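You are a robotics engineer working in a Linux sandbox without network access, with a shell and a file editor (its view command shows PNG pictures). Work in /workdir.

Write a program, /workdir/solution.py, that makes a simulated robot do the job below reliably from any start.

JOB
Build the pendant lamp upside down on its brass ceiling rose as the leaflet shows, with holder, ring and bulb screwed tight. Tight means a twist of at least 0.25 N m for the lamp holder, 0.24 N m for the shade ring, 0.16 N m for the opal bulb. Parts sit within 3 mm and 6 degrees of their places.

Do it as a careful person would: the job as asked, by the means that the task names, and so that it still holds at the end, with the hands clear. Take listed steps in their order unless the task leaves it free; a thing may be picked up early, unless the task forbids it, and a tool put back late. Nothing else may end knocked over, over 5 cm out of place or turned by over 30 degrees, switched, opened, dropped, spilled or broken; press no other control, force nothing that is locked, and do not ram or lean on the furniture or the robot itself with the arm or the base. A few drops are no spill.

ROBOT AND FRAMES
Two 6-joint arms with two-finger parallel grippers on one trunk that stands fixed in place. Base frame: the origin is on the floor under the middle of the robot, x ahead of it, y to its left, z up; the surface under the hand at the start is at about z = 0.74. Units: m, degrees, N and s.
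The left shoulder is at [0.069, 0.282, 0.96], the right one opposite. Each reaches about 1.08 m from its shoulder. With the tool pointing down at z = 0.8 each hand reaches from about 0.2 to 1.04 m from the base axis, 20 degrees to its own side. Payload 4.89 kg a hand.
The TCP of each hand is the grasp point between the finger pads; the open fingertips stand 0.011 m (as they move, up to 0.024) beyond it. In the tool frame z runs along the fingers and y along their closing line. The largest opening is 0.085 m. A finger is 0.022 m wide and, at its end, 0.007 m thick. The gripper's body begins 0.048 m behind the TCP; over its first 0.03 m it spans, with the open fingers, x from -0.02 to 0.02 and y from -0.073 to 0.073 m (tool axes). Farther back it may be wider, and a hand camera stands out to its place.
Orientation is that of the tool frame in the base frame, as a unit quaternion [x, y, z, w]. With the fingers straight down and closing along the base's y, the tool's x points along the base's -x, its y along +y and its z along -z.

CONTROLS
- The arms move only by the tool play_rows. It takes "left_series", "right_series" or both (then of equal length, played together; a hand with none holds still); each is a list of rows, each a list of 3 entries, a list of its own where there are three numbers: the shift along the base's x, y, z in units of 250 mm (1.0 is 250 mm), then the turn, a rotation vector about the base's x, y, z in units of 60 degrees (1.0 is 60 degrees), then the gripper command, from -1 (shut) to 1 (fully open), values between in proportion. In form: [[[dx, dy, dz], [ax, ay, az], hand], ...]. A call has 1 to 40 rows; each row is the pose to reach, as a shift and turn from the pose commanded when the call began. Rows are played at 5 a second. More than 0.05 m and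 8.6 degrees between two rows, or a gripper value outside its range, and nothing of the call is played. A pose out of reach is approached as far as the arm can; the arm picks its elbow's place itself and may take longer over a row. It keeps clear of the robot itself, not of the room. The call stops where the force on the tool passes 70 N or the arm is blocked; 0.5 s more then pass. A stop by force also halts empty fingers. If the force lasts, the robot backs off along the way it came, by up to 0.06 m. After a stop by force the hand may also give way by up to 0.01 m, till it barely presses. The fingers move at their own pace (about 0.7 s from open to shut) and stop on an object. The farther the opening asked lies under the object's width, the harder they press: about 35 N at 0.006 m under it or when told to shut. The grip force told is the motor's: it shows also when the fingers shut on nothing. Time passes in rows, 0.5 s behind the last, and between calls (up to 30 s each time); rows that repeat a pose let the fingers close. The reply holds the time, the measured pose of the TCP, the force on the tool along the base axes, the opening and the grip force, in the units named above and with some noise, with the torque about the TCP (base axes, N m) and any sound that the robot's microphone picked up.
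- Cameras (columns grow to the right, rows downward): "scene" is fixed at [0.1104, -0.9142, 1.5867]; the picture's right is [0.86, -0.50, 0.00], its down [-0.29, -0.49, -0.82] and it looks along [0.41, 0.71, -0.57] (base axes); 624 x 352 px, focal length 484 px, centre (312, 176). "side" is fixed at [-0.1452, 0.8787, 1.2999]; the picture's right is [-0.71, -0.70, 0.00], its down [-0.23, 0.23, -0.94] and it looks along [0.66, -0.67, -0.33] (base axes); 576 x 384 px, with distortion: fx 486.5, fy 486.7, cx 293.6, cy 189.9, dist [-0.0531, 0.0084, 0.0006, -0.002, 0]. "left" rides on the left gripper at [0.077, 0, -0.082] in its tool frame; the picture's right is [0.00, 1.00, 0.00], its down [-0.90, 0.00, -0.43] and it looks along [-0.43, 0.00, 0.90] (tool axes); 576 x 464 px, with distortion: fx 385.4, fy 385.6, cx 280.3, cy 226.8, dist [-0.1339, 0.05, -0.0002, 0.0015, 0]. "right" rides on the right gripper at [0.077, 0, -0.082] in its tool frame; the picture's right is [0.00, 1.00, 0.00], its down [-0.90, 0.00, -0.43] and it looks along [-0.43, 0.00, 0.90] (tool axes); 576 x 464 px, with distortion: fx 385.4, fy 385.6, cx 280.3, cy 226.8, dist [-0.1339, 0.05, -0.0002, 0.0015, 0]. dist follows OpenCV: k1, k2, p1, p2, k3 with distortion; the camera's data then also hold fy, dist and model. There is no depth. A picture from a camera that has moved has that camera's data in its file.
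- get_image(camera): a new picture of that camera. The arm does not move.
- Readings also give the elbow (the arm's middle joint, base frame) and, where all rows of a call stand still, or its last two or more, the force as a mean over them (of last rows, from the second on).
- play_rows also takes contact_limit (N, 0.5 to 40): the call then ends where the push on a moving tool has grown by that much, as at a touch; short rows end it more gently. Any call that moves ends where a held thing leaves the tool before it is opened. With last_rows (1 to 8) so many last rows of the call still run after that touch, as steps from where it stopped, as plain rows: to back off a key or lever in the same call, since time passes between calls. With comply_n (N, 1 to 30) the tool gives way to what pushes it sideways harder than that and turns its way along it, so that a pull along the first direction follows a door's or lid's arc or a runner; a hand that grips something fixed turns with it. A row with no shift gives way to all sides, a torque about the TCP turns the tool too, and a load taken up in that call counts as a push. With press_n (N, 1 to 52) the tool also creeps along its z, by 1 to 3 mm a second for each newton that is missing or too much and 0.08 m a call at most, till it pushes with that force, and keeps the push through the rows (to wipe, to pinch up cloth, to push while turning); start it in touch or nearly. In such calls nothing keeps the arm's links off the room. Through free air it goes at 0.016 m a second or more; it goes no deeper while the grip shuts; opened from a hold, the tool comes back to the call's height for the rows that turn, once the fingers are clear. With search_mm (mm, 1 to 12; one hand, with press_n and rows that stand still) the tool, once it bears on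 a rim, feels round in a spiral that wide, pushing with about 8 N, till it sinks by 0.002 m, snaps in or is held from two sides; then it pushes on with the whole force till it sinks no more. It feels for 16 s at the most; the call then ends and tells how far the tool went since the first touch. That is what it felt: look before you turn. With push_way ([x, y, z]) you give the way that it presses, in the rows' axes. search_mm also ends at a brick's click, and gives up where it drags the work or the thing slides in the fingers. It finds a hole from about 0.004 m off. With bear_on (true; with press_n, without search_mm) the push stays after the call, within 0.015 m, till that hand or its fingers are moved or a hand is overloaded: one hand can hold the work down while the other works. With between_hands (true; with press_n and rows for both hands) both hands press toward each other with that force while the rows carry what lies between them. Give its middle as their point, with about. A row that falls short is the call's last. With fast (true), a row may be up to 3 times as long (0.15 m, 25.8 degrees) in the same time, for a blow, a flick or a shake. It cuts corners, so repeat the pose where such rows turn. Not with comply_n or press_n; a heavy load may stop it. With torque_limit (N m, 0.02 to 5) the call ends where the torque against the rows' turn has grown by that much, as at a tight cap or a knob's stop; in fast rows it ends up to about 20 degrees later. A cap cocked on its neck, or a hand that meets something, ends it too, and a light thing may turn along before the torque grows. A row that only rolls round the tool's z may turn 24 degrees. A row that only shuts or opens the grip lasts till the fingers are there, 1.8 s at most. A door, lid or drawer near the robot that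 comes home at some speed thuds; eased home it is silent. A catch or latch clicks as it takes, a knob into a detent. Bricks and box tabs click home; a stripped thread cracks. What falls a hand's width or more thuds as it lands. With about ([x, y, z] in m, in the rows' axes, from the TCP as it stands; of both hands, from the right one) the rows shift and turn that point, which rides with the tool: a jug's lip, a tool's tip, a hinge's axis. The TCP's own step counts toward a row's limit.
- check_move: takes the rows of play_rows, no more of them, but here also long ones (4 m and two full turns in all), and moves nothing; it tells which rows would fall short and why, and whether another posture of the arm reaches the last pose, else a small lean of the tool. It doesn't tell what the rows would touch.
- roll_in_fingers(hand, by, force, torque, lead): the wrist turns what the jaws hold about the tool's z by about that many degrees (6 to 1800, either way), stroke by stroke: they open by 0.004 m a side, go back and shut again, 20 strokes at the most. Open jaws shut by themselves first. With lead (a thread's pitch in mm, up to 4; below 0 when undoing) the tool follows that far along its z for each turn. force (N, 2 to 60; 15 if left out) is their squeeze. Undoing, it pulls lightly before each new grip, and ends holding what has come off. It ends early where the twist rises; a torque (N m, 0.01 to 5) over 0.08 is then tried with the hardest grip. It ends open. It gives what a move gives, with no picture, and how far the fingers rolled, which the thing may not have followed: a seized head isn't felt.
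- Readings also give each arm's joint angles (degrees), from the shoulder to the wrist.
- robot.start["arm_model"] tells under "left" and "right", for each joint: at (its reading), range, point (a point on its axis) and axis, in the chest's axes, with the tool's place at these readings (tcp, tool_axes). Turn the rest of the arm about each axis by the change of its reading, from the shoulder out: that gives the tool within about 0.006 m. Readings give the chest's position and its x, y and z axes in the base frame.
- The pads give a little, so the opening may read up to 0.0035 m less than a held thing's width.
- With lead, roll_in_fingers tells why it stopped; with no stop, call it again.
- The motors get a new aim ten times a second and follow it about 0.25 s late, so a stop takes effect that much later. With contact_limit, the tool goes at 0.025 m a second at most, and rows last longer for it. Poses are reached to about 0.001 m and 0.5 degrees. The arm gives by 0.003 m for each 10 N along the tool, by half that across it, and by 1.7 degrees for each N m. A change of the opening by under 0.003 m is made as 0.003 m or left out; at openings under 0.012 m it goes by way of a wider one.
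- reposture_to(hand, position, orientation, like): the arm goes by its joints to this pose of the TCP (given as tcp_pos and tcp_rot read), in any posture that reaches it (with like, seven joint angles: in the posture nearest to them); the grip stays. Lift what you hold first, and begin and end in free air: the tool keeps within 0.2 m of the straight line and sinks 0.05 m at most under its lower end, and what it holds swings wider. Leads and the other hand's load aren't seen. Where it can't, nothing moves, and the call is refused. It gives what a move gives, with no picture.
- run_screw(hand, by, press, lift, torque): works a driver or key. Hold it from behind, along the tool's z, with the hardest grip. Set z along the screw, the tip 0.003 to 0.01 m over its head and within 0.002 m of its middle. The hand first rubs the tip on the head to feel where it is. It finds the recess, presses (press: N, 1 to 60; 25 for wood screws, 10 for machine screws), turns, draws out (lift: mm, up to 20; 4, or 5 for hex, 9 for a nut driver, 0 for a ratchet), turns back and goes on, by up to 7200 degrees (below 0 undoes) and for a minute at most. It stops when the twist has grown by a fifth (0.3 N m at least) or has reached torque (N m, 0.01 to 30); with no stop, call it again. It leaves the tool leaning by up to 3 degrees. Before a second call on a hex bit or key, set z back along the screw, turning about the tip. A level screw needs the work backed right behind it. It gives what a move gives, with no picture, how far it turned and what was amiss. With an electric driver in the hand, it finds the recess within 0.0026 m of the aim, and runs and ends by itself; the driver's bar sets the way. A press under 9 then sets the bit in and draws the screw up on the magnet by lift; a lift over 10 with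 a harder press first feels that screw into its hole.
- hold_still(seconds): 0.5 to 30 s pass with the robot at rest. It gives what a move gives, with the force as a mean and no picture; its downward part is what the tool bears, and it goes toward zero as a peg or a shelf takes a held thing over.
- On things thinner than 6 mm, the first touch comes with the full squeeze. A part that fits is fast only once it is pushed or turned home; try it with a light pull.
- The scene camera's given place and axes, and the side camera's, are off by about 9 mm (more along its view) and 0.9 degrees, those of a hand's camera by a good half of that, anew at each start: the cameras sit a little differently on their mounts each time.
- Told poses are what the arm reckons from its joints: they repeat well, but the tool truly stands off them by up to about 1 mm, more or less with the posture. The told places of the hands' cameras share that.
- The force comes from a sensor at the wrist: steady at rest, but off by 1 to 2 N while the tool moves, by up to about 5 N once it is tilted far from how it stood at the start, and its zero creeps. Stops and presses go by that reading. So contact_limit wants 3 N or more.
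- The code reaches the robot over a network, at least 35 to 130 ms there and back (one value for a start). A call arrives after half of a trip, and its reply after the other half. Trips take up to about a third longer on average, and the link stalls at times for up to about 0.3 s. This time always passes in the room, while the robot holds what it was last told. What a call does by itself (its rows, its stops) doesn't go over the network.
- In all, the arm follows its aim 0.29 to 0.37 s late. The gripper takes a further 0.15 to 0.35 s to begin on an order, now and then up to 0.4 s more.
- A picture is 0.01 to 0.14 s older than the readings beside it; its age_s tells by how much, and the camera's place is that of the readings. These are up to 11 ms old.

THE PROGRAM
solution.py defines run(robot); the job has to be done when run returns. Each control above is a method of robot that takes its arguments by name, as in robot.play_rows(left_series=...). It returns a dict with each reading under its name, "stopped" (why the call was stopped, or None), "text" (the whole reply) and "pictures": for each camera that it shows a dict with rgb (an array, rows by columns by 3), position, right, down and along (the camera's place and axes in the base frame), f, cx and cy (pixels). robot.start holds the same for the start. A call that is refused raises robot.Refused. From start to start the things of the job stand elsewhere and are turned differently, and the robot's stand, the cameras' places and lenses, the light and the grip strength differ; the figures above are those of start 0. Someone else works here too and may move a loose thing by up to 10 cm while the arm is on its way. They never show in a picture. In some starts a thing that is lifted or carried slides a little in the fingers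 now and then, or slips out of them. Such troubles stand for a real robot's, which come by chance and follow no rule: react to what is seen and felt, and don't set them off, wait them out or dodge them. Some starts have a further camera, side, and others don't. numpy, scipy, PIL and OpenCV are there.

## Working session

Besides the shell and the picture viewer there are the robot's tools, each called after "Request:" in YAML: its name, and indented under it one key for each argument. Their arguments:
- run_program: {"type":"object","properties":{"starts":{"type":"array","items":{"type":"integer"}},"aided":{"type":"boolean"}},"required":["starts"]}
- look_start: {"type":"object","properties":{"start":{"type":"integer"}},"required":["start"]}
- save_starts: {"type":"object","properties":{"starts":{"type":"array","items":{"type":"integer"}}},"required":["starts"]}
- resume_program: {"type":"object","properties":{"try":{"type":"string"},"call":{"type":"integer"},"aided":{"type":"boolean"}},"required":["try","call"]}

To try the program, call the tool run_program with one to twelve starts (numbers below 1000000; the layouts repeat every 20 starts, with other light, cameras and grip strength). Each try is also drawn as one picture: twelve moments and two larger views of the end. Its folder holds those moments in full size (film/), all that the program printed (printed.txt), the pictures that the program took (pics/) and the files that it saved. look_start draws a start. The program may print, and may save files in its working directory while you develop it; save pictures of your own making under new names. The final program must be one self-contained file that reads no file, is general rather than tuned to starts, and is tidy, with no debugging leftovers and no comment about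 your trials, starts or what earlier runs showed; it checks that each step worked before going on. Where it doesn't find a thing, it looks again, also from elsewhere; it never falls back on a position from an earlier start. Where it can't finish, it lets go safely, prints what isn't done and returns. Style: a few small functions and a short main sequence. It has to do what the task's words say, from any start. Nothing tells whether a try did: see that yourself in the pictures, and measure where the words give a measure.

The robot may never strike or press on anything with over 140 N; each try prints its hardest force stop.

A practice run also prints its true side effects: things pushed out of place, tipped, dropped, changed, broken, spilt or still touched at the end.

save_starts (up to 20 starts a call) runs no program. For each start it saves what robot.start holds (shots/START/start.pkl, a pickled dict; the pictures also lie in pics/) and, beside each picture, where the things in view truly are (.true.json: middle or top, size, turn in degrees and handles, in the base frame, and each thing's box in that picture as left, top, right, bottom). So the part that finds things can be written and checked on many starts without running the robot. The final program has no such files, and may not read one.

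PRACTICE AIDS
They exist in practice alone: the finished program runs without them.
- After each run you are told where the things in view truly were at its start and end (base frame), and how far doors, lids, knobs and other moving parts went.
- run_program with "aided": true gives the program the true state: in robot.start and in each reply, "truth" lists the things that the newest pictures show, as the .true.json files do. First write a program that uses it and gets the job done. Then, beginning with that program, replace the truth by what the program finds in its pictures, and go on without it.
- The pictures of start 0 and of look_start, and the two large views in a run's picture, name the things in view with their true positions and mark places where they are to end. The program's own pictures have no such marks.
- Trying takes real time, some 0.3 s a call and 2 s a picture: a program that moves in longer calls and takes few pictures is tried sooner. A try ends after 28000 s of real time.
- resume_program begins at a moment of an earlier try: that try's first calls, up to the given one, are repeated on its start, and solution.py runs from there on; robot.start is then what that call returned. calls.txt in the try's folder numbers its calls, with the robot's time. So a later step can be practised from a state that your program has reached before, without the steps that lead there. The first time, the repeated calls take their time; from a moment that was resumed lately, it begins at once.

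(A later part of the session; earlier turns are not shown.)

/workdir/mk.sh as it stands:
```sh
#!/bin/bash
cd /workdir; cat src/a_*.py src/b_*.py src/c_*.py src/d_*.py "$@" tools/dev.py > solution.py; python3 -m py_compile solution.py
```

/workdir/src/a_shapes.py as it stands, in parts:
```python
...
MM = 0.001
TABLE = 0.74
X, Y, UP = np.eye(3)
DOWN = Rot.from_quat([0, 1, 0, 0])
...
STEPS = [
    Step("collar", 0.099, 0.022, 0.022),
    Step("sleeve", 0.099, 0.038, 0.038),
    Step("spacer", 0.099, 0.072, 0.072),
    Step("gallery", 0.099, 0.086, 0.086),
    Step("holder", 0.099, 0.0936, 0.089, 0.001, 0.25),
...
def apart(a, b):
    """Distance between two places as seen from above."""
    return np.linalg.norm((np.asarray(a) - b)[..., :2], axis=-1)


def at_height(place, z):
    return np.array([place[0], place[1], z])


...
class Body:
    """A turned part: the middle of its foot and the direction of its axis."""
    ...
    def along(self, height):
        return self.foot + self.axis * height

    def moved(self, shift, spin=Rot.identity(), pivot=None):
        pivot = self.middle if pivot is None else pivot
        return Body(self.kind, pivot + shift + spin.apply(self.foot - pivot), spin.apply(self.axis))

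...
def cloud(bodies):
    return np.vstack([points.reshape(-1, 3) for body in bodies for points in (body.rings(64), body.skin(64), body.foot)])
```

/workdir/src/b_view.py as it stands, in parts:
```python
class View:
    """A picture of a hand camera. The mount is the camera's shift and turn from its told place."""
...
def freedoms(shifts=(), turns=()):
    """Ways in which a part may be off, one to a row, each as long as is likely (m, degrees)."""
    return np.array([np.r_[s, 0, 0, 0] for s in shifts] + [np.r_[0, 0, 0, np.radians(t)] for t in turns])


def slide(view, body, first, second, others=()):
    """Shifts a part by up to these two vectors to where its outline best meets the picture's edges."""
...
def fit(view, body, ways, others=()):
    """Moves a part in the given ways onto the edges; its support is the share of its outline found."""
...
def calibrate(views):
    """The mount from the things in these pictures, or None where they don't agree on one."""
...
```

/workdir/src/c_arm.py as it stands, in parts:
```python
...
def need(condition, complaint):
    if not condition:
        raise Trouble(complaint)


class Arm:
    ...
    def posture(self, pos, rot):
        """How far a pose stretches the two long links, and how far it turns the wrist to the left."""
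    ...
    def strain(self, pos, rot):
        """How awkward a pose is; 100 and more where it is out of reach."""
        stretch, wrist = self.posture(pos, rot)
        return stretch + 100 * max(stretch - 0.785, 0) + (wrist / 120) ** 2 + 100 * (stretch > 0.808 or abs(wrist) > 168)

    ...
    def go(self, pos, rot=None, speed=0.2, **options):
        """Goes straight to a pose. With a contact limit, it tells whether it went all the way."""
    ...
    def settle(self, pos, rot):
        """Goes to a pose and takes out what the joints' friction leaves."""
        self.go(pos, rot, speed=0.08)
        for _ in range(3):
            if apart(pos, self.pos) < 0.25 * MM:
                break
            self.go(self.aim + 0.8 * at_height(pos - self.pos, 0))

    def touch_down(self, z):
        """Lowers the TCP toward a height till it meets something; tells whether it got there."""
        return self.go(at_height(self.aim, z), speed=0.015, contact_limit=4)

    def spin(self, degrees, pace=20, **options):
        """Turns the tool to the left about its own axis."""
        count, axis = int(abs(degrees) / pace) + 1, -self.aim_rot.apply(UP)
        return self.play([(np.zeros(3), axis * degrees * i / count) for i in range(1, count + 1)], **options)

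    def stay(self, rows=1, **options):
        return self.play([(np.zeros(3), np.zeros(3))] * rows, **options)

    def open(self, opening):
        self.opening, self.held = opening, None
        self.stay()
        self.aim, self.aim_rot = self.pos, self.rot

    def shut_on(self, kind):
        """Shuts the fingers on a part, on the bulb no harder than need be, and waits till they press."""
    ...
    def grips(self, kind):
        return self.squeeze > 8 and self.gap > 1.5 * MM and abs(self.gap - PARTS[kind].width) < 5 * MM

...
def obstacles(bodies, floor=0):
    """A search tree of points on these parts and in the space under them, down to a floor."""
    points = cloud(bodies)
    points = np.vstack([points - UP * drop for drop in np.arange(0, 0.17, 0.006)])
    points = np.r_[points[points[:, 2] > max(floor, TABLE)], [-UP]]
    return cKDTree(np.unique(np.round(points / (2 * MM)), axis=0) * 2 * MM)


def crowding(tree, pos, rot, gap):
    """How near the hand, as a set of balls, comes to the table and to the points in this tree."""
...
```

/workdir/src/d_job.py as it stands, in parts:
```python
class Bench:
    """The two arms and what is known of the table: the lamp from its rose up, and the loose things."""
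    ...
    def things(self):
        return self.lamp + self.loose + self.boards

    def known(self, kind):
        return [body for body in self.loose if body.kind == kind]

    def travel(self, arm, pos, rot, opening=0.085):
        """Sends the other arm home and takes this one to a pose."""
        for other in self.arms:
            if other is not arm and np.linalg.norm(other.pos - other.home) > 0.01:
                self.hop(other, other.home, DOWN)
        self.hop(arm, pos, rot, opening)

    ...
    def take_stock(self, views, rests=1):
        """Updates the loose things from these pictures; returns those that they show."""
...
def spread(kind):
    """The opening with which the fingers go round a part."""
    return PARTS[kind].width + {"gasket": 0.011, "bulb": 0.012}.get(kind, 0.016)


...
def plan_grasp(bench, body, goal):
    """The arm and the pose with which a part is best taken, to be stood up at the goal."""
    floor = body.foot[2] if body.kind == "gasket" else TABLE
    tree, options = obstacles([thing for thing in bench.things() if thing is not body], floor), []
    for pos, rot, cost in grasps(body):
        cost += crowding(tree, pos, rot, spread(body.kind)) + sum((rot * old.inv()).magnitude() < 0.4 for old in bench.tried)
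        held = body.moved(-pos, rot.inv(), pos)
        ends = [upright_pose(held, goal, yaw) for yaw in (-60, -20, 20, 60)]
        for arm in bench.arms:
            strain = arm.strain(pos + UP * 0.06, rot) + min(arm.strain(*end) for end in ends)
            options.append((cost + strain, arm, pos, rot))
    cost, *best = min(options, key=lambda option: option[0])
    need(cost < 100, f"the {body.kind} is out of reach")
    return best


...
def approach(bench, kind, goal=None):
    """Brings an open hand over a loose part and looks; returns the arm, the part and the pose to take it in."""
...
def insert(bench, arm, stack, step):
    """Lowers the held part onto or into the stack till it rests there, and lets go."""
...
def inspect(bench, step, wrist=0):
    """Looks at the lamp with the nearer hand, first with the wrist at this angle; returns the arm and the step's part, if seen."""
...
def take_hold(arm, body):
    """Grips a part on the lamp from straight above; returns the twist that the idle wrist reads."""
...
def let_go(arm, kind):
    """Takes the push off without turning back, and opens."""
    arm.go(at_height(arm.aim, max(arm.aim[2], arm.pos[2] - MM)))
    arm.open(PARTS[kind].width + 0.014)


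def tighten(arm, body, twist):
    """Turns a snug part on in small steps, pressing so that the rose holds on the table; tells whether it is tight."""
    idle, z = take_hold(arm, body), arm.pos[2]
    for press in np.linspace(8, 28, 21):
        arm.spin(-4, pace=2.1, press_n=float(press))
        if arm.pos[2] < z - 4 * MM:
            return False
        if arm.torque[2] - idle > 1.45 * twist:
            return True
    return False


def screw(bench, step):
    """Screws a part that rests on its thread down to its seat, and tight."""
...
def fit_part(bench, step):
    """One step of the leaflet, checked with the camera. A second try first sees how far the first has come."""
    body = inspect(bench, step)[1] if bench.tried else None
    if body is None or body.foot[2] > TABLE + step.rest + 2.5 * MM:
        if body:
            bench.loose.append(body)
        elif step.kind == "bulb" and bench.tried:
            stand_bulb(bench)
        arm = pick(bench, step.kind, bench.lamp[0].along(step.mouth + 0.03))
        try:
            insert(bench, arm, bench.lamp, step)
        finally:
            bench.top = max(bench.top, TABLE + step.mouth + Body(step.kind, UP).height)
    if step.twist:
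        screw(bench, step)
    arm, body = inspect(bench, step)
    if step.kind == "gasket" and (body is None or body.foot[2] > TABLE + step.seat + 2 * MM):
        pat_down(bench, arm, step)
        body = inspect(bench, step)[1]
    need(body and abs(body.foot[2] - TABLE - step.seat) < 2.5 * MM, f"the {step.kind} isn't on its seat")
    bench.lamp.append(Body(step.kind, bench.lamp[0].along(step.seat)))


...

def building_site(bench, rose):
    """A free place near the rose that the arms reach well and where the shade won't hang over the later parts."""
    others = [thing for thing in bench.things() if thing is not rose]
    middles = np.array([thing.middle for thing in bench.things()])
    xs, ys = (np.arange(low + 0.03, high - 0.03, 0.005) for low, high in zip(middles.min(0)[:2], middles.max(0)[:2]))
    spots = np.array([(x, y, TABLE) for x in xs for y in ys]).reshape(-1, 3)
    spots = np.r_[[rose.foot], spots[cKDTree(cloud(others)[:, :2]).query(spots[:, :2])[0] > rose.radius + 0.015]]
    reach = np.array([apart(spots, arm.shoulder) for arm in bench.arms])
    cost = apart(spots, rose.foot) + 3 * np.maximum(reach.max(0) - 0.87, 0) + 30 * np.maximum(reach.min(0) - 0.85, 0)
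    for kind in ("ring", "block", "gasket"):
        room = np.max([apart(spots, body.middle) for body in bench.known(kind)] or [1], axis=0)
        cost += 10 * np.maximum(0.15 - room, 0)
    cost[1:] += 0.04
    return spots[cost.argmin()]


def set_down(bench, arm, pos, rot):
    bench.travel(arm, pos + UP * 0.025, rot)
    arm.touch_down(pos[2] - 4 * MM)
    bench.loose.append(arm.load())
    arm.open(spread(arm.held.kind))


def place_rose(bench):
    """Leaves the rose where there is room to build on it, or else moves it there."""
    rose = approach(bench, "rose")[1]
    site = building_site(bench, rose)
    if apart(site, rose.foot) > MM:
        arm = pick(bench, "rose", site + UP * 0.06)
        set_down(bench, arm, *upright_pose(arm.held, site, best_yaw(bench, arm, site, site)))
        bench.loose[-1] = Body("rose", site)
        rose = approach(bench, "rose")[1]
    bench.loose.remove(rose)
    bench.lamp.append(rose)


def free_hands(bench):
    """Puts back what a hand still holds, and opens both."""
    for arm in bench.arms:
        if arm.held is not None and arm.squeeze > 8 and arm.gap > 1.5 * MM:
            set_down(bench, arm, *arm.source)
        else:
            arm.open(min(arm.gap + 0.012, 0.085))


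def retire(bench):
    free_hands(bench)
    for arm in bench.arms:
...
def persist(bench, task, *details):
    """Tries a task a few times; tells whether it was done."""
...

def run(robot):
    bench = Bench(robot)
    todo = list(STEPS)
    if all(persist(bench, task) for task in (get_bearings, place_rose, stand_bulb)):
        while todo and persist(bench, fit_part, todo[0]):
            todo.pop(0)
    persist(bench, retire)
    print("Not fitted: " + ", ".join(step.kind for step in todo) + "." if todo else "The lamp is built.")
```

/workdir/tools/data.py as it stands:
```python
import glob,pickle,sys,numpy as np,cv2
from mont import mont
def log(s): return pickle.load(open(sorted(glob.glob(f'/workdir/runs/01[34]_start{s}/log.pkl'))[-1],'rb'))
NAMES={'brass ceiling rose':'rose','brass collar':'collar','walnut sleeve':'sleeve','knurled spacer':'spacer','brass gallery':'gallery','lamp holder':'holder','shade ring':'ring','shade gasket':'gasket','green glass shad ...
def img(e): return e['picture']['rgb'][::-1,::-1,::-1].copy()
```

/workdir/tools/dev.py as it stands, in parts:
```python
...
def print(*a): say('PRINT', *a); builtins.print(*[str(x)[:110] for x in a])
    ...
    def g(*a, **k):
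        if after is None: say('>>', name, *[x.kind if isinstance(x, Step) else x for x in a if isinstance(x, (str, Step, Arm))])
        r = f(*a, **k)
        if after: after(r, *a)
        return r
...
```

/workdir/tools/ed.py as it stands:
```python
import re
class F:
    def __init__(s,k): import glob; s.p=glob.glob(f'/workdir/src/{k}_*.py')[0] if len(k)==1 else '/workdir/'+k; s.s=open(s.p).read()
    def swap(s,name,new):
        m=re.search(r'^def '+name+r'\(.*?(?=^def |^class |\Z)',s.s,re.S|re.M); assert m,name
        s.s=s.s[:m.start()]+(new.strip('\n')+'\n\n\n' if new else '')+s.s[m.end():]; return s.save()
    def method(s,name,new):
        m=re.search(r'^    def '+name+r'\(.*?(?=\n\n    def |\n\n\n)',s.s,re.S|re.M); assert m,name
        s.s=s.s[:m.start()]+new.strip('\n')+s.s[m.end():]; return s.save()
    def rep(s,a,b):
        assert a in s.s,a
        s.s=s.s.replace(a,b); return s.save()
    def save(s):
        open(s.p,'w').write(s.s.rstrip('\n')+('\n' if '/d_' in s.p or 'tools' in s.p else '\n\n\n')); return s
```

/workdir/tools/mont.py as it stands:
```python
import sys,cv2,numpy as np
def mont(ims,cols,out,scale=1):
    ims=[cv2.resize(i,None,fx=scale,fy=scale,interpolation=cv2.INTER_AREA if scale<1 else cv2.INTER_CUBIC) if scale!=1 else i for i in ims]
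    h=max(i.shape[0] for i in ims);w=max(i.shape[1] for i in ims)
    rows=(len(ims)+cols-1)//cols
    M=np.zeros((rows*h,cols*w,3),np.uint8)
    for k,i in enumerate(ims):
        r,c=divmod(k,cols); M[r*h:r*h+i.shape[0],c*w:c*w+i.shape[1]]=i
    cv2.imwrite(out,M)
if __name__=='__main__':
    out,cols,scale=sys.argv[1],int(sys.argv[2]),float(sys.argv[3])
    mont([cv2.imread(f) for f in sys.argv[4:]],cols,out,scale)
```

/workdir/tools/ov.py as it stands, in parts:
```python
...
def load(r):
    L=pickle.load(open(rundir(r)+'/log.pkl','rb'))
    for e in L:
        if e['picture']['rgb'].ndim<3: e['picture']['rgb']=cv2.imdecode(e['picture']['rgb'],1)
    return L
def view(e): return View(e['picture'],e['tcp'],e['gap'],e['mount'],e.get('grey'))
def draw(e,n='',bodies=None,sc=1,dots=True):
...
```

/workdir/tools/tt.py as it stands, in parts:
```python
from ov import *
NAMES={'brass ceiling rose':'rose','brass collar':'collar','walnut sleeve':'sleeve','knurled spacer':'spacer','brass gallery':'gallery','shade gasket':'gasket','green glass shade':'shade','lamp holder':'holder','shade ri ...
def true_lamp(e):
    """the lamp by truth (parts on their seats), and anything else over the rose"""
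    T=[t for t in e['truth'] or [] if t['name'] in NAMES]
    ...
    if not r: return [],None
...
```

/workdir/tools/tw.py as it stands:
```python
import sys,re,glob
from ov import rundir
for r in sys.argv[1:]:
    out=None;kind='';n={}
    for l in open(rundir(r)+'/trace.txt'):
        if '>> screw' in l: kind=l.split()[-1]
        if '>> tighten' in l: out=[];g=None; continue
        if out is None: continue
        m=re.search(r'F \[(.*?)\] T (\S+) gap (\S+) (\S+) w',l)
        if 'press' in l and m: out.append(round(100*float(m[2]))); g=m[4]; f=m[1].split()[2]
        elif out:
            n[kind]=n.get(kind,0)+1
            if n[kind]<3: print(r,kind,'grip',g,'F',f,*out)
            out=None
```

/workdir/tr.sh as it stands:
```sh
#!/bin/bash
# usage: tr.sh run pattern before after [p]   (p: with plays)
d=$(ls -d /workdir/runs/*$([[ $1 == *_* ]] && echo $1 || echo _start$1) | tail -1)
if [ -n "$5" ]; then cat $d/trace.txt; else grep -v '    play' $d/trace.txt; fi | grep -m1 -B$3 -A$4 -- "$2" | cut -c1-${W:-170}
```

```bash
cd /workdir && python3 - <<'EOF'
import sys; sys.path.insert(0,'tools')
from ed import F
c=F('c')
c.rep('''    room = min((tree.query(centres)[0] - radii).min(), (centres[:, 2] - radii)[radii > 0.01].min() - TABLE)
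    return 100 * max(0.02 - room, 0) + 2000 * max(0.003 - room, 0)''','''    room = np.minimum(tree.query(centres)[0], np.where(radii > 0.01, centres[:, 2] - TABLE, 1)) - radii
    return np.sum(40 * np.maximum(0.012 + radii / 2 - room, 0) + 1000 * np.maximum(0.002 + radii / 8 - room, 0))''')
EOF
cd tools; cat > cache.py <<'EOF'
from data import *
from ov import *
out={}
for s in range(20,40):
    L=log(s); P=[]
    for side in ('left','right'):
        E=[e for e in L if e['side']==side]; grey=view(E[1]).grey
        m=calibrate([View(e['picture'],e['tcp'],e['gap'],np.zeros(6),grey) for e in E[:6]]); P+=[View(e['picture'],e['tcp'],e['gap'],m,grey) for e in E[:6]]
    B=Bench.__new__(Bench); B.lamp,B.loose=[],[]; B.take_stock(P); out[s-20]=[(b.kind,b.foot,b.axis) for b in B.loose]; print(s,len(B.loose),end='; ')
pickle.dump(out,open('/workdir/tmp/layouts.pkl','wb'))
EOF
time python3 cache.py; cat > lay.py <<'EOF'
from ov import *
LAY=pickle.load(open('/workdir/tmp/layouts.pkl','rb'))
class R: Refused=KeyError
def bench(s):
    r=R(); r.start=pickle.load(open(f'/workdir/shots/{s}/start.pkl','rb')); B=Bench(r); B.loose=[Body(*b) for b in LAY[s]]
    B.boards=[Body("board", at_height(g.foot, TABLE)) for g in B.known("gasket")]; return B
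if __name__=='__main__':
  import time
  for s in range(20):
    B=bench(s); b=B.known('bulb')[0]; t=time.time(); arm,pos,rot=plan_grasp(B,b,B.known('block')[0].along(.06)); t=time.time()-t
    e=(rot*DOWN.inv()).as_euler('ZYX',degrees=True); h=np.degrees(np.arctan2(b.axis[1],b.axis[0])); rose=B.known('rose')[0]
    print(s,arm.side,'head %.0f skew %.0f lean %.0f'%(h,(e[0]-h+180)%360-180,e[1]),'crowd %.1f strain %.1f'%(crowding(obstacles([o for o in B.things() if o is not b]),pos,rot,spread('bulb')),arm.strain(pos,rot)),np.round(arm.posture(pos,rot),2),'%.1fs'%t,'rose move %.0f'%(apart(building_site(B,rose),rose.foot)*1000))
EOF
python3 lay.py
```

```text
20 12; 21 12; 22 12; 23 12; 24 12; 25 12; 26 12; 27 12; 28 12; 29 12; 30 11; 31 12; 32 11; 33 12; 34 12; 35 12; 36 12; 37 12; 38 12; 39 12; 0 right head 88 skew -0 lean 40 crowd 0.0 strain 0.7 [ 0.5  56.39] 0.1s rose move 0
1 right head 37 skew -0 lean 40 crowd 0.0 strain 0.8 [ 0.75 16.11] 0.1s rose move 0
2 right head -166 skew -24 lean 40 crowd 1.2 strain 2.3 [  0.6  157.97] 0.1s rose move 16
3 right head -103 skew 0 lean 40 crowd 0.0 strain 1.0 [  0.47 -85.84] 0.1s rose move 0
4 right head -60 skew 0 lean 40 crowd 0.0 strain 1.0 [  0.62 -68.98] 0.1s rose move 34
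5 right head -62 skew 0 lean 40 crowd 0.0 strain 0.7 [  0.54 -39.91] 0.1s rose move 31
6 right head 7 skew -0 lean 40 crowd 0.6 strain 0.8 [ 0.77 -8.98] 0.1s rose move 0
7 right head 28 skew -0 lean 40 crowd 0.4 strain 0.7 [0.66 6.02] 0.1s rose move 0
8 left head -117 skew -36 lean 40 crowd 0.6 strain 1.3 [  0.63 -97.91] 0.1s rose move 0
9 right head -96 skew 0 lean 40 crowd 2.4 strain 1.1 [  0.51 -89.7 ] 0.1s rose move 29
10 right head 77 skew -0 lean 40 crowd 0.4 strain 0.8 [ 0.68 36.83] 0.1s rose move 0
11 right head 3 skew -0 lean 30 crowd 0.0 strain 0.8 [ 0.78 -8.32] 0.1s rose move 0
12 right head 140 skew -0 lean 40 crowd 0.0 strain 1.4 [  0.38 121.07] 0.1s rose move 35
13 right head 57 skew -0 lean 40 crowd 0.0 strain 0.7 [ 0.67 30.58] 0.1s rose move 0
14 left head -103 skew 0 lean 40 crowd 0.0 strain 1.0 [  0.75 -58.37] 0.1s rose move 0
15 left head -174 skew 0 lean 40 crowd 0.3 strain 1.9 [   0.62 -134.78] 0.1s rose move 12
16 right head 116 skew -0 lean 40 crowd 0.0 strain 0.9 [ 0.55 74.98] 0.1s rose move 0
17 right head 38 skew -0 lean 30 crowd 0.0 strain 0.8 [ 0.76 26.32] 0.2s rose move 0
18 right head 62 skew -0 lean 40 crowd 0.0 strain 0.9 [ 0.6  62.93] 0.1s rose move 59
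19 right head 2 skew -0 lean 40 crowd 0.0 strain 0.7 [0.66 8.43] 0.1s rose move 0
real	3m13.782s
user	3m14.590s
sys	0m1.353s
```

```bash
cd /workdir && python3 - <<'EOF'
import sys; sys.path.insert(0,'tools')
from ed import F
d=F('d')
d.rep('+ sum((rot * old.inv()).magnitude() < 0.4 for old in bench.tried)','+ 2 * sum((rot * old.inv()).magnitude() < 0.3 for old in bench.tried)')
d.rep('''        elif step.kind == "bulb" and bench.tried:''','''        elif step.kind == "bulb":''')
d.swap('pick','''
def pick(bench, kind, goal, lift=0.06):
    """Takes a loose part up; returns the arm that holds it."""
    arm, body, pos, rot = approach(bench, kind, goal)
    bench.tried.append(rot)
    arm.settle(at_height(pos, arm.pos[2] - 0.02), rot)
    arm.touch_down(pos[2])
    need(arm.pos[2] < pos[2] + 3 * MM, f"the fingers met something on their way to the {kind}")
    arm.shut_on(kind)
    arm.held, arm.source = body.moved(-arm.pos, arm.rot.inv(), arm.pos), (pos, rot)
    bench.loose.remove(body)
    arm.go(arm.aim + UP * lift, speed=0.06)
    need(arm.grips(kind), f"the {kind} slipped out of the fingers")
    return arm
''')
d.swap('building_site','''
def building_site(bench, rose):
    """A place to which the rose has a free way, that the arms reach well and where the shade won't hang over later parts."""
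    middles = np.array([thing.middle for thing in bench.things()])
    xs, ys = (np.arange(low + 0.03, high - 0.03, 0.005) for low, high in zip(middles.min(0)[:2], middles.max(0)[:2]))
    spots = np.array([rose.foot] + [(x, y, TABLE) for x in xs for y in ys])
    reach = np.array([apart(spots, arm.shoulder) for arm in bench.arms])
    cost = apart(spots, rose.foot) + 3 * np.maximum(reach.max(0) - 0.87, 0) + 30 * np.maximum(reach.min(0) - 0.85, 0)
    for kind in ("ring", "block", "gasket"):
        room = np.max([apart(spots, body.middle) for body in bench.known(kind)] or [1], axis=0)
        cost += 10 * np.maximum(0.15 - room, 0)
    tree = cKDTree(cloud([thing for thing in bench.things() if thing is not rose])[:, :2])
    for spot in spots[np.argsort(cost)[:np.sum(cost < cost[0] - 0.04)]]:
        room = tree.query(np.linspace(rose.foot, spot, 12)[1:, :2])[0] - rose.radius
        if room.min() > 0.004 and room[-1] > 0.015:
            return spot
    return rose.foot
''')
d.swap('set_down','''
def set_down(bench, arm, z):
    """Lowers what the hand holds to where the TCP has this height, and lets go."""
    arm.touch_down(z - 4 * MM)
    bench.loose.append(arm.load())
    arm.open(spread(arm.held.kind))
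''')
d.swap('place_rose','''
def place_rose(bench):
    """Leaves the rose where there is room to build on it, or else shifts it there, just off the table."""
    rose = approach(bench, "rose")[1]
    site = building_site(bench, rose)
    if apart(site, rose.foot) > MM:
        arm = pick(bench, "rose", site, lift=0.008)
        arm.go(arm.aim + at_height(site - arm.load().foot, 0), speed=0.04)
        set_down(bench, arm, arm.source[0][2])
        bench.loose[-1] = Body("rose", site)
        rose = approach(bench, "rose")[1]
    bench.loose.remove(rose)
    bench.lamp.append(rose)
''')
d.swap('free_hands','''
def free_hands(bench):
    """Puts back what a hand still holds, and opens both."""
    for arm in bench.arms:
        if arm.held is not None and arm.squeeze > 8 and arm.gap > 1.5 * MM:
            pos, rot = arm.source
            bench.travel(arm, pos + UP * 0.03, rot)
            set_down(bench, arm, pos[2])
        else:
            arm.open(min(arm.gap + 0.012, 0.085))
''')
d.swap('run','''
def run(robot):
    bench, todo = Bench(robot), list(STEPS)
    if persist(bench, get_bearings) and persist(bench, place_rose):
        persist(bench, stand_bulb)
        while todo and persist(bench, fit_part, todo[0]):
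            todo.pop(0)
    persist(bench, retire)
    print("Not fitted: " + ", ".join(step.kind for step in todo) + "." if todo else "The lamp is built.")
''')
d.swap('tighten','''
def tighten(arm, body, twist):
    """Turns a snug part on in small steps, pressing so that the rose holds on the table; tells whether it is tight."""
    idle, z, felt = take_hold(arm, body), arm.pos[2], [0]
    for press in np.linspace(8, 28, 21):
        arm.spin(-4, pace=2.1, press_n=float(press))
        felt.append(arm.torque[2] - idle)
        if arm.pos[2] < z - 4 * MM:
            return False
        if felt[-1] > 1.45 * twist and max(felt[:-1]) > 1.25 * twist:
            return True
    return False
''')
EOF
cat > tmp/brk.py <<'EOF'


_screw = screw
def screw(bench, step):
    _screw(bench, step)
    arm, body = inspect(bench, step, -40)
    idle = take_hold(arm, Body(step.kind, bench.lamp[0].along(step.seat))); out = []
    arm.stay(5, press_n=12)
    for i in range(12):
        arm.spin(2, pace=1.1, press_n=12); out.append(round(100*(arm.torque[2]-idle)))
    for i in range(6):
        arm.spin(8, pace=4.1, press_n=12); out.append(round(100*(arm.torque[2]-idle)))
    print(step.kind, *out)
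    let_go(arm, step.kind)
    _screw(bench, step)
EOF
./mk.sh tmp/brk.py
```

```text
(no output)
```

Request:
run_program:
  starts: [25,26,28]
  aided: true

```text
start 25: the program ran to its end; ended at 1526 s after 922 calls; force stops 0; side effects: none; picture: runs/019_start25/film.png
truly, at the start (base frame, m): brass ceiling rose middle [0.526, -0.074, 0.789], turned -25.0 degrees; brass collar middle [0.667, 0.034, 0.748], turned -116.0 degrees; walnut sleeve middle [0.532, 0.247, 0.757], turned -3.0 degrees; knurled spacer middle [0.558, 0.327, 0.747], turned 31.0 degrees; brass gallery middle [0.505, 0.395, 0.75], turned -168.0 degrees; shade gasket middle [0.795, 0.314, 0.757], turned -60.0 degrees; shade gasket middle [0.84, 0.235, 0.757], turned -60.0 degrees; green glass shade middle [0.794, -0.202, 0.764], turned -120.0 degrees; lamp holder middle [0.649, 0.461, 0.768], turned -136.0 degrees; shade ring middle [0.828, 0.055, 0.747], turned 45.0 degrees; opal bulb middle [0.616, -0.291, 0.761], turned 102.0 degrees; bulb holder middle [0.565, -0.21, 0.752], turned -90.0 degrees; gasket holder middle [0.817, 0.275, 0.747], turned -60.0 degrees
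truly, at the end (base frame, m): brass ceiling rose middle [0.533, -0.068, 0.789], turned -94.0 degrees; brass collar middle [0.533, -0.068, 0.77], turned -178.0 degrees; walnut sleeve middle [0.533, -0.068, 0.795], turned -102.0 degrees; knurled spacer middle [0.534, -0.068, 0.819], turned -77.0 degrees; brass gallery middle [0.533, -0.069, 0.836], turned 79.0 degrees; shade gasket middle [0.533, -0.069, 0.864], turned -155.0 degrees; shade gasket middle [0.532, -0.067, 0.856], turned -160.0 degrees; green glass shade middle [0.532, -0.069, 0.882], turned -160.0 degrees; lamp holder middle [0.533, -0.068, 0.857], turned 94.0 degrees; shade ring middle [0.533, -0.068, 0.873], turned -39.0 degrees; opal bulb middle [0.533, -0.068, 0.904], turned 100.0 degrees; bulb holder middle [0.565, -0.21, 0.752], turned -90.0 degrees
Trouble: the bulb can't be lined up.
Trouble: the right arm stopped in row 3 (right hand): the held thing left the tool; the commanded pose is now 
Trouble: the fingers met something on their way to the holder.
holder -30 -26 -24 -21 -18 -23 -29 -30 -32 -38 -37 -35 -21 -12 -10 -6 -6 -4
Trouble: the fingers met something on their way to the ring.
ring -26 -28 -33 -19 -34 -38 -40 -37 -30 -28 -27 -23 -17 -15 -11 -10 -7 -7
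bulb -16 -22 -28 -28 -27 -28 -23 -24 -19 -18 -16 -14 -7 -5 -5 -6 -5 -6
The lamp is built.

start 26: the program ran to its end; ended at 1288 s after 785 calls; force stops 0; side effects: none; picture: runs/019_start26/film.png
truly, at the start (base frame, m): brass ceiling rose middle [0.629, 0.155, 0.789], turned 27.0 degrees; brass collar middle [0.748, 0.434, 0.748], turned -142.0 degrees; walnut sleeve middle [0.895, 0.422, 0.757], turned -107.0 degrees; knurled spacer middle [0.66, 0.324, 0.747], turned -87.0 degrees; brass gallery middle [0.771, 0.247, 0.75], turned 165.0 degrees; shade gasket middle [0.878, 0.282, 0.757], turned -89.0 degrees; shade gasket middle [0.88, 0.19, 0.757], turned -89.0 degrees; green glass shade middle [0.803, 0.033, 0.764], turned 93.0 degrees; lamp holder middle [0.783, 0.354, 0.768], turned -103.0 degrees; shade ring middle [0.904, -0.161, 0.747], turned 23.0 degrees; opal bulb middle [0.644, -0.048, 0.761], turned 174.0 degrees; bulb holder middle [0.665, -0.21, 0.752], turned -90.0 degrees
truly, at the end (base frame, m): brass ceiling rose middle [0.629, 0.164, 0.789], turned -33.0 degrees; brass collar middle [0.629, 0.164, 0.77], turned 164.0 degrees; walnut sleeve middle [0.629, 0.165, 0.795], turned 177.0 degrees; knurled spacer middle [0.629, 0.165, 0.819], turned -158.0 degrees; brass gallery middle [0.629, 0.165, 0.836], turned 124.0 degrees; shade gasket middle [0.629, 0.164, 0.864], turned -156.0 degrees; shade gasket middle [0.63, 0.165, 0.856], turned -154.0 degrees; green glass shade middle [0.629, 0.166, 0.882], turned 41.0 degrees; lamp holder middle [0.629, 0.164, 0.857], turned 167.0 degrees; shade ring middle [0.629, 0.164, 0.873], turned -8.0 degrees; opal bulb middle [0.629, 0.164, 0.904], turned -149.0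 degrees
holder -30 -32 -33 -30 -26 -21 -20 -18 -13 -14 -12 -11 -9 -7 -5 -4 -5 -4
ring 10 -11 -28 -18 -25 -18 -13 -12 -8 -8 -8 -6 -6 -6 -6 -8 -1 -6
bulb -19 -11 -3 -1 -23 -24 -19 -22 -20 -18 -18 -14 -6 -6 -4 -5 -5 -5
The lamp is built.

start 28: the program ran to its end; ended at 1305 s after 818 calls; force stops 0; side effects: none; picture: runs/019_start28/film.png
truly, at the start (base frame, m): brass ceiling rose middle [0.798, -0.011, 0.789], turned 102.0 degrees; brass collar middle [0.523, 0.237, 0.748], turned 150.0 degrees; walnut sleeve middle [0.501, 0.135, 0.757], turned 43.0 degrees; knurled spacer middle [0.571, 0.419, 0.747], turned -37.0 degrees; brass gallery middle [0.556, 0.009, 0.75], turned 42.0 degrees; shade gasket middle [0.671, 0.257, 0.757], turned -124.0 degrees; shade gasket middle [0.62, 0.181, 0.757], turned -124.0 degrees; green glass shade middle [0.732, -0.197, 0.764], turned 69.0 degrees; lamp holder middle [0.656, -0.04, 0.768], turned 152.0 degrees; shade ring middle [0.532, -0.091, 0.747], turned -80.0 degrees; opal bulb middle [0.499, -0.172, 0.761], turned 34.0 degrees; bulb holder middle [0.565, -0.21, 0.752], turned -90.0 degrees; gasket holder middle [0.646, 0.219, 0.747], turned -124.0 degrees
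truly, at the end (base frame, m): brass ceiling rose middle [0.786, -0.021, 0.789], turned 38.0 degrees; brass collar middle [0.786, -0.021, 0.77], turned 75.0 degrees; walnut sleeve middle [0.786, -0.021, 0.795], turned -25.0 degrees; knurled spacer middle [0.786, -0.021, 0.819], turned -150.0 degrees; brass gallery middle [0.785, -0.021, 0.836], turned -12.0 degrees; shade gasket middle [0.785, -0.022, 0.864], turned 134.0 degrees; shade gasket middle [0.786, -0.022, 0.856], turned 137.0 degrees; green glass shade middle [0.784, -0.021, 0.882], turned -16.0 degrees; lamp holder middle [0.786, -0.021, 0.857], turned 77.0 degrees; shade ring middle [0.786, -0.021, 0.873], turned -159.0 degrees; opal bulb middle [0.786, -0.021, 0.904], turned 123.0 degrees; bulb holder middle [0.564, -0.211, 0.752], turned -90.0 degrees
holder -32 -33 -32 -25 -33 -31 -33 -35 -36 -29 -17 -35 -26 -17 -12 -9 -7 -7
Trouble: the right arm stopped in row 5 (right hand): the held thing left the tool; the commanded pose is now 
ring -32 -22 -20 -11 -9 -8 -8 -6 -5 -4 -4 -5 -4 -6 -6 -6 -5 -4
bulb -21 -10 -23 -29 -29 -30 -27 -25 -24 -21 -21 -18 -10 -8 -8 -6 -7 -7
The lamp is built.
```

```bash
cd /workdir/tools; sed -i 's/if n\[kind\]<3/if n[kind]<5/' tw.py; python3 tw.py 25 26 28; cat > rel.py <<'EOF'
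from tt import *
for r in sys.argv[1:]:
    L=load(r); last=None
    for k,(a,b) in {4:('holder','rose'),8:('ring','holder'),9:('bulb','holder')}.items():
        rel=[]
        for e in L:
            if e.get('inspect')==k:
                T={NAMES.get(t['name']):t for t in e['truth']}
                if a in T and b in T: rel.append((T[a]['yaw']-T[b]['yaw'],T[b]['yaw']))
        d=np.diff(np.array(rel).reshape(-1,2),axis=0)
        print(r,a,' '.join('%d(%d)'%(-((-x+80)%360-80) if i>(3 if k<9 else 2) else -((-x+10)%360-10),(y+180)%360-180) for i,(x,y) in enumerate(d)))
EOF
python3 rel.py 25 26 28 24 27 29 20 21 22; W=130 ../tr.sh 28 'screw ring' 0 150 p | grep -E 'press|measure' | head -40
```

```text
25 holder grip 21.8 F 14.8 14 21 25 30 33 35 36 41
25 holder grip 21.9 F 13.2 17 23 26 30 33 31 36
25 ring grip 20.7 F 10.6 5 0 19 24 26 31 30 32
25 ring grip 21.8 F 9.9 32 29 32 33 34
25 ring grip 21.5 F 12.6 21 26 31 31 36
25 bulb grip 20.4 F 9.1 23 27
25 bulb grip 20.0 F 8.5 23 27
26 holder grip 30.7 F 14.7 14 16 19 26 32 38 33 25 40
26 holder grip 31.4 F 12.7 26 29 30 34 31 36 38
26 ring grip 27.6 F 14.6 14 20 10 -5 19 24 30 35 38
26 ring grip 30.1 F 10. 14 27 29 29 22 15 2
26 ring grip 30.3 F 15. 24 26 34 34 32 33 41
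26 bulb grip 17.7 F 8. 20 24
26 bulb grip 18.9 F 12.2 12 17 21 24
28 holder grip 43.3 F 13.4 19 22 29 26 34 36 37 41
28 holder grip 43.6 F 14.3 16 18 22 28 34 38 41
28 ring grip 44.2 F 14.1 11 14 22 25 27 33 39
28 ring grip 40.4 F 12.9 14 21 27 33 35
28 bulb grip 17.0 F 10. 17 20 24 28
28 bulb grip 16.4 F 11.3 18 20 24 27
25 holder 0(0) 0(0) -321(0) -320(0) 41(-1) 41(0) -148(0) -20(-11) 52(7) -34(1) -16(-9)
25 ring 0(0) 0(0) -318(-2) -316(0) 40(-1) 41(0) -170(1) -3(-15) -2(-17) 3(62) 0(-49) -2(-17)
25 bulb -311(-9) -311(-9) -309(-11) -153(-4) -6(-2) 63(3) -55(3) -7(-1)
26 holder -319(0) -317(-3) -317(-3) -318(-2) -150(-1) -24(-2) 69(3) -58(3) -12(-16)
26 ring -320(0) -320(0) -316(-4) -320(0) -164(-1) -9(-12) 64(2) -56(4) -8(-6) -1(-21)
26 bulb -318(0) -316(-5) -308(-11) -122(3) -7(0) 59(2) -48(0) -12(-3)
28 holder -320(0) -319(-1) -320(0) -320(0) -148(-1) -18(-13) 47(24) -26(0) -21(-6)
28 ring -317(-3) -319(-2) -316(-4) -314(-5) -166(-17) -14(-13) 70(2) -63(-3) -6(-9)
28 bulb -316(-4) -314(-7) -314(-6) -120(-3) -11(-4) 60(4) -46(-2) -13(-2)
24 holder -320(0) -320(0) -319(0) -320(0) -155(5) -10(-15)
24 ring -320(0) -319(-1) -320(0) -321(0) -159(0) -6(-14) -1(-12)
24 bulb -319(0) -300(-20) -302(-17) -137(-6) -14(-1)
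27 holder -320(0) -319(-1) -318(-1) -321(0) -144(-1) -23(-5) 0(-23) -2(-14) 0(-12)
27 ring -308(-11) -311(-9) -307(-13) -308(-11) -202(-12) -8(-5) -3(-10) 0(-4) 0(-5) -2(-16) 1(-2) 0(-3) -1(-6)
27 bulb -316(-4) -309(-11) -311(-9) -125(-1) -11(0)
29 holder -319(0) -315(-5) -316(-4) -320(0) -147(0) -26(-1)
29 ring -320(0) -320(0) -321(0) -311(-8) -170(-1) -3(-16)
29 bulb -301(-19) -319(0) -311(-8) -130(-3) -11(-3)
20 holder 0(-1) -320(0) -319(0) -320(0) 40(0) -158(3) -8(-19)
20 ring -1(0) -305(-15) -308(-12) -308(-12) 52(-12) -207(-14) -9(-14)
20 bulb -309(-11) -309(-10) -319(-1) 0(0)
21 holder -316(-3) -310(-10) -315(-5) -319(-1) -167(-6) -17(-2) 0(-23)
21 ring -322(0) -319(-1) -312(-6) -322(-1) -170(3) -2(-23) 0(-6) -1(-7)
21 bulb -320(0) -318(-1) 0(0) 43(-3)
22 holder -317(-2) -320(0) -320(0) -320(0) -142(-2) -25(-1)
22 ring -313(-6) -307(-13) -314(-6) -318(-2) -186(-4) -9(-14)
22 bulb -318(-2) -314(-5) -313(-7)
782   measure <ring [797.5  -9.7 134.6] s0.87> 0.66
798     play 501 press=5,torqu=0.1 r [796.4 -12.8 899.6] tilt 0.2 F [-1.6 -3.3  4.2] T 0.04 gap 50.4 43.8 w -159.9  
809   measure <ring [796.7 -12.5 132.2] s0.72> 0.68
827     play 516 press=5,torqu=0.1 r [796.5 -14.1 897.1] tilt 0.4 F [ 1.9 -1.3  4.7] T 0.04 gap 51.7 43.3 w -160.1  
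837   measure <ring [796.3 -14.  130. ] s0.74> 0.68
857     play 531 press=5,torqu=0.1 r [795.1 -16.6 894.7] tilt 0.5 F [-3.8 -1.7  4.1] T 0.04 gap 51.9 43.5 w -159.7  
868   measure <ring [795.3 -15.6 128. ] s0.75> 0.75
888     play 546 press=5,torqu=0.1 r [794.3 -16.5 893.1] tilt 0.2 F [-1.6  1.6  3.4] T 0.04 gap 50.4 43.2 w -159.7  
898   measure <ring [794.6 -15.9 125.6] s0.68> 0.81
916     play 561 press=5,torqu=0.1 r [794.4 -16.8 891.6] tilt 0.5 F [-1.7  2.1  1.4] T -0.05 gap 51.7 43.8 w -24.1 stop 18 (right)
922   measure <ring [793.5 -17.1 125.5] s0.76> 0.99
931     play 572 press=8.0 r [793.4 -17.6 892.3] tilt 0.2 F [-0.8 -0.4  8.1] T 0.11 gap 51.9 44.3 w 56.2  
932     play 573 press=9.0 r [793.3 -17.6 892.3] tilt 0.1 F [-0.8 -0.8  8.1] T 0.14 gap 51.9 44.0 w 52.3  
934     play 574 press=10.0 r [793.3 -17.6 892.3] tilt 0.1 F [-1.2 -0.5 10.2] T 0.22 gap 51.9 44.1 w 48.6  
935     play 575 press=11.0 r [793.3 -17.5 892.3] tilt 0.3 F [-1.3 -1.  11.3] T 0.25 gap 51.9 44.0 w 44.6  
936     play 576 press=12.0 r [793.2 -17.5 892.3] tilt 0.3 F [-1.2 -1.1 11.2] T 0.27 gap 51.9 43.2 w 40.8  
937     play 577 press=13.0 r [793.6 -16.7 892.2] tilt 0.3 F [-1.2 -0.9 12.6] T 0.33 gap 51.9 44.2 w 36.5  
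938     play 578 press=14.0 r [793.5 -16.9 891.9] tilt 0.3 F [ 0.8 -0.2 14.1] T 0.39 gap 51.9 44.2 w 32.6  
944   measure <ring [793.6 -16.2 125.3] s0.72> 0.98
958     play 592 press=12 r [792.8 -15.7 892.3] tilt 0.2 F [-1.4 -0.5 11.5] T 0.0 gap 50.4 43.1 w -40.1  
958     play 593 press=12 r [793.  -15.7 892.3] tilt 0.2 F [-0.8 -0.8 11.1] T -0.32 gap 50.4 43.1 w -39.0  
960     play 594 press=12 r [793.  -15.8 892.3] tilt 0.2 F [-1.6 -0.5 11.2] T -0.22 gap 50.4 43.0 w -36.8  
961     play 595 press=12 r [793.  -15.8 892.3] tilt 0.3 F [-1.3 -0.5 11.4] T -0.2 gap 49.9 42.8 w -34.8  
962     play 596 press=12 r [792.9 -15.8 892.3] tilt 0.3 F [-1.4 -1.2 11.4] T -0.11 gap 49.9 43.3 w -32.6  
963     play 597 press=12 r [793.  -15.9 892.3] tilt 0.3 F [-1.2 -0.6 11.3] T -0.09 gap 50.4 43.4 w -30.4  
964     play 598 press=12 r [793.  -15.9 892.3] tilt 0.4 F [-1.5 -1.3 13. ] T -0.08 gap 50.4 43.3 w -28.7  
965     play 599 press=12 r [793.  -16.  892.3] tilt 0.3 F [-1.3 -0.6 12.6] T -0.08 gap 50.4 42.9 w -26.3  
966     play 600 press=12 r [793.  -16.  892.3] tilt 0.3 F [-1.2 -1.2 12.8] T -0.06 gap 50.4 43.1 w -24.3  
967     play 601 press=12 r [793.  -16.  892.3] tilt 0.4 F [-1.5 -0.1 12.8] T -0.05 gap 50.4 43.6 w -22.6  
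968     play 602 press=12 r [793.  -16.  892.1] tilt 0.4 F [-1.3 -1.  11.2] T -0.04 gap 50.4 42.7 w -20.6  
970     play 603 press=12 r [793.  -16.  892.1] tilt 0.4 F [-1.4 -0.3 10.8] T -0.04 gap 50.4 42.7 w -18.7  
971     play 604 press=12 r [793.  -16.1 892.1] tilt 0.4 F [-1.2 -0.9 11.7] T -0.05 gap 50.4 43.4 w -16.4  
972     play 605 press=12 r [793.2 -16.3 892.2] tilt 0.3 F [-1.4 -2.3 10.8] T -0.04 gap 50.4 42.5 w -8.5  
973     play 606 press=12 r [793.1 -16.5 892.2] tilt 0.4 F [-0.4 -3.  12.9] T -0.06 gap 50.4 42.8 w -0.6  
974     play 607 press=12 r [793.1 -16.8 892.3] tilt 0.3 F [ 0.  -2.8 12.7] T -0.06 gap 50.4 42.6 w 7.5  
975     play 608 press=12 r [793.3 -16.9 892.3] tilt 0.3 F [ 0.  -3.2 11.2] T -0.06 gap 50.4 43.3 w 15.6  
976     play 609 press=12 r [793.4 -17.1 892.3] tilt 0.3 F [-0.3 -2.8 10.7] T -0.05 gap 50.4 43.3 w 23.5  
977     play 610 press=12 r [793.6 -17.2 892.4] tilt 0.3 F [-0.2 -3.  13. ] T -0.04 gap 50.4 42.9 w 31.7  
987   measure <ring [794.1 -15.9 124.9] s0.79> 0.77
1000     play 623 press=5,torqu=0.1 r [793.9 -17.6 892.7] tilt 0.3 F [0.3 0.2 0.7] T -0.14 gap 51.7 43.6 w 94.5 stop 7 (right): th
```

```bash
cd /workdir; W=150 ./tr.sh 25 "can't be lined" 17 0 | grep -v follow;  W=140 ./tr.sh 25 'way to the holder' 9 0 p;  W=140 ./tr.sh 25 'way to the ring' 9 0 p; W=140 ./tr.sh 25 'left the tool' 4 0 p;  W=140 ./tr.sh 28 'left the tool' 4 0 p; W=140 ./tr.sh 28 'left the tool' 0 30 | grep -E 'plan|recog'
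```

```text
90   recognise <bulb [ 600.2 -259.1   12.8] ax [ 0.45  -0.866  0.218] s0.92> <bulb [ 600.2 -258.9   12.8] ax [ 0.449 -0.867  0.218] s0.94> 0.96
111 >> insert right bulb
118   look 18
118   hold <bulb [ 565.9 -209.7   39.3] ax [-0.004 -0.004  1.   ] s0.00> <bulb [  30.9   -0.6 -691.2] ax [-0.608 -0.005 -0.794] s0.00>
120   look 19
120   hold <bulb [ 565.8 -209.8   39.3] ax [-0.003 -0.004  1.   ] s0.00> <bulb [  30.9   -0.6 -691.2] ax [-0.608 -0.005 -0.794] s0.00>
122   look 20
122   hold <bulb [ 565.8 -209.8   39.3] ax [-0.003 -0.004  1.   ] s0.00> <bulb [  30.9   -0.6 -691.2] ax [-0.608 -0.005 -0.794] s0.00>
124   look 21
124   hold <bulb [ 565.8 -209.8   39.3] ax [-0.003 -0.004  1.   ] s0.00> <bulb [  30.9   -0.6 -691.2] ax [-0.608 -0.005 -0.794] s0.00>
126   look 22
126   hold <bulb [ 565.8 -209.8   39.3] ax [-0.003 -0.004  1.   ] s0.00> <bulb [  30.9   -0.6 -691.2] ax [-0.608 -0.005 -0.794] s0.00>
126 PRINT Trouble: the bulb can't be lined up.
435     play 266  r [ 529.4 -113.8  956.3] tilt 0.6 F [ 0.4 -0.2  0.1] T -0.02 gap 60.0 0.1 w -175.3  right hand out of reach, approached as
435   look 50
435   follow True <rose [535.6 -60.5   0. ] s0.00>
435   measure <holder [535.6 -60.5  92.9] s0.91> 0.42
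437     play 268  r [ 531.5 -102.4  956.1] tilt 1.0 F [ 0.1 -0.6  0.2] T -0.01 gap 60.0 0.1 w -175.1  right hand out of reach, approached as
438     play 269  r [533.8 -93.1 956. ] tilt 1.3 F [ 0.1 -0.6  0.8] T -0.01 gap 60.0 0.0 w -175.3  right hand out of reach, approached as fa
439     play 270  r [534.9 -85.4 956.5] tilt 1.3 F [ 0.1 -0.3 -0.5] T -0.01 gap 60.0 0.0 w -175.5  right hand out of reach, approached as fa
440     play 271  r [535.8 -77.7 956.4] tilt 1.7 F [ 0.5 -0.1  0.2] T 0.0 gap 60.0 0.1 w -175.5  right hand out of reach, approached as far 
444     play 272 conta=4 r [536.  -77.8 907. ] tilt 1.8 F [ 0.3 -0.7  1.1] T 0.0 gap 60.0 0.1 w -175.5 stop 19 (right): the force on the too
444 PRINT Trouble: the fingers met something on their way to the holder.
893     play 553  r [ 531.5 -112.9  989.4] tilt 0.3 F [ 0.2 -0.2  0.1] T -0.01 gap 68.0 0.0 w -175.2  right hand out of reach, approached as
893   look 75
893   follow True <rose [537.8 -55.4   0. ] s0.00>
893   measure <ring [537.3 -56.  134.2] s0.77> 0.73
894     play 555  r [ 531.8 -105.8  989.5] tilt 0.3 F [-0.4  0.4 -0.3] T -0.02 gap 68.0 0.0 w -175.4  right hand out of reach, approached as
895     play 556  r [534.2 -98.  989.3] tilt 0.6 F [-0.3  0.  -0.4] T -0.01 gap 68.0 0.1 w -175.5  right hand out of reach, approached as fa
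896     play 557  r [536.  -88.2 989.6] tilt 0.8 F [-0.2  0.1 -0.8] T -0.01 gap 68.0 0.1 w -175.4  right hand out of reach, approached as fa
897     play 558  r [536.6 -81.4 989.1] tilt 1.3 F [-0.1 -0.1 -0.9] T -0.01 gap 68.0 0.0 w -175.3  right hand out of reach, approached as fa
904     play 559 conta=4 r [537.  -81.6 907. ] tilt 1.4 F [0.2 0.  0.7] T -0.04 gap 68.0 0.5 w -175.3 stop 30 (right): the force on the tool
904 PRINT Trouble: the fingers met something on their way to the ring.
196     play 121  r [667.7  34.8 770.7] tilt 0.2 F [ 0.5 -0.1  0.8] T -0.02 gap 35.2 22.4 w 3.4  
197     play 122  r [667.6  34.8 770.7] tilt 0.2 F [ 0.5 -0.2  0.7] T -0.02 gap 35.2 21.6 w 3.4  
199     play 123  r [667.4  34.6 830.5] tilt 0.2 F [ 0.1 -0.3 -0.5] T -0.02 gap 35.2 22.1 w 3.4  
199 >> insert right collar
200     play 124  r [667.2  34.5 890.9] tilt 0.2 F [ 0.5 -0.4  0.2] T -0.01 gap 0.0 17.9 w 3.4 stop 3 (right): the held thing left the tool;
623     play 393  r [ 712.4 -270.6  822.8] tilt 0.4 F [ 0.5 -0.1  0.2] T 0.01 gap 19.1 0.1 w -16.5  
626     play 394 conta=4 r [ 712.3 -270.4  793.5] tilt 0.4 F [ 0.9  0.  -0.1] T 0.01 gap 19.1 0.1 w -16.5  
627     play 395  r [ 712.2 -270.4  793.4] tilt 0.4 F [-0.4  0.3  0.3] T 0.07 gap 4.4 40.9 w -16.5  
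629     play 396  r [ 712.2 -270.5  793.4] tilt 0.4 F [0.7 0.  0.2] T -0.03 gap 4.4 40.7 w -16.5  
630     play 397  r [ 711.9 -270.7  853.8] tilt 0.0 F [ 0.4 -0.3  0.3] T -0.01 gap 0.0 32.3 w -16.5 stop 5 (right): the held thing left the 
659   plan <shade [ 733.1 -205.3    0. ] s0.79> right [ 0.7531 -0.28    0.7938] [15.  0.  0.] [ 0.599 14.419]
670   recognise <shade [ 733.1 -205.3    0. ] s0.79> <shade [ 732.4 -203.4    0. ] s0.85> 0.98
700   plan <gasket [671.5 261.5  15. ] s1.00> left [0.6715 0.285  0.778 ] [0. 0. 0.] [0.516 0.188]
712   recognise <gasket [671.5 261.5  15. ] s1.00> <gasket [671.7 261.3  15. ] s0.92> 0.93
```

```bash
cd /workdir; W=330 ./tr.sh 25 'out of reach' 5 0 p; grep -l 'out of reach' runs/01[789]*/trace.txt; python3 - <<'EOF'
import pickle
s=pickle.load(open('shots/5/start.pkl','rb')); print(s['arm_model']['right']['range'], s['arm_model']['left']['range'], s['arm_model']['right']['point'][0],s['chest position'])
EOF
cd tools; cat > t5.py <<'EOF'
from tt import *
np.set_printoptions(suppress=True,precision=3,linewidth=200)
ims=[]
for r,i in [(25,18),(26,None),(28,None)]:
    L=load(r); i=i or [k for k,e in enumerate(L) if [b[0] for b in e['bodies']][:2]==['bulb','block']][0]
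    e=L[i]; v=view(e); b=Body(*e['bodies'][0][:3]); x,y,z=v.tool.as_matrix().T
    g=fit(v,slide(v,b,x*.004,y*.002),freedoms([x*3*MM,y*2*MM,z*2*MM],[y*3,x])); print(g.support,g.foot-b.foot,g.axis)
    ims.append(draw(e,r,[g,Body(*e['bodies'][1][:3])],sc=1.5)[100:650,150:720])
mont(ims,3,'../tmp/a.png')
EOF
python3 t5.py
```

```text
424     play 261  l [535.7 -61.  886. ] tilt 1.1 F [ 0.3 -0.1  0.4] T 0.01 gap 52.8 0.1 w 3.8  
424 >> screw holder
425     play 262  l [536.  -61.3 940.3] tilt 1.1 F [ 0.2 -0.3  0.3] T -0.02 gap 52.8 0.0 w 3.8  
429     play 263  l [ 479.8  480.  1080. ] tilt 0.5 F [ 0.2 -0.2  0.8] T -0.02 gap 85.2 0.1 w -26.7  
430     play 264  r [ 480.1 -479.1 1079.6] tilt 0.6 F [0.7 0.  0.1] T -0.01 gap 60.0 0.0 w -0.1  
434     play 265  r [ 529.3 -113.6  956.9] tilt 0.5 F [ 0.5 -0.4  0.1] T -0.01 gap 60.0 0.0 w -175.6  right hand out of reach, approached as far as the arm can: row 17 (row 17: joint 6 at its end (1 is at the shoulder); short by 0.01 m and 3.0 degrees)
runs/017_start20/trace.txt
runs/017_start23/trace.txt
runs/019_start25/trace.txt
[[-170.0, 170.0], [-95.0, 112.0], [0.0, 0.0], [2.0, 164.0], [-66.0, 273.0], [-170.0, 170.0], [-175.0, 175.0]] [[-170.0, 170.0], [-95.0, 112.0], [0.0, 0.0], [2.0, 164.0], [-66.0, 273.0], [-170.0, 170.0], [-175.0, 175.0]] [0.06, -0.42, 0.0] [0.0, 0.0002, 0.96]
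0.1773948 [-0.004  0.002 -0.002] [ 0.013 -0.002  1.   ]
0.75632757 [ 0. -0.  0.] [0.024 0.007 1.   ]
0.8212454 [-0. -0.  0.] [0.007 0.008 1.   ]
```

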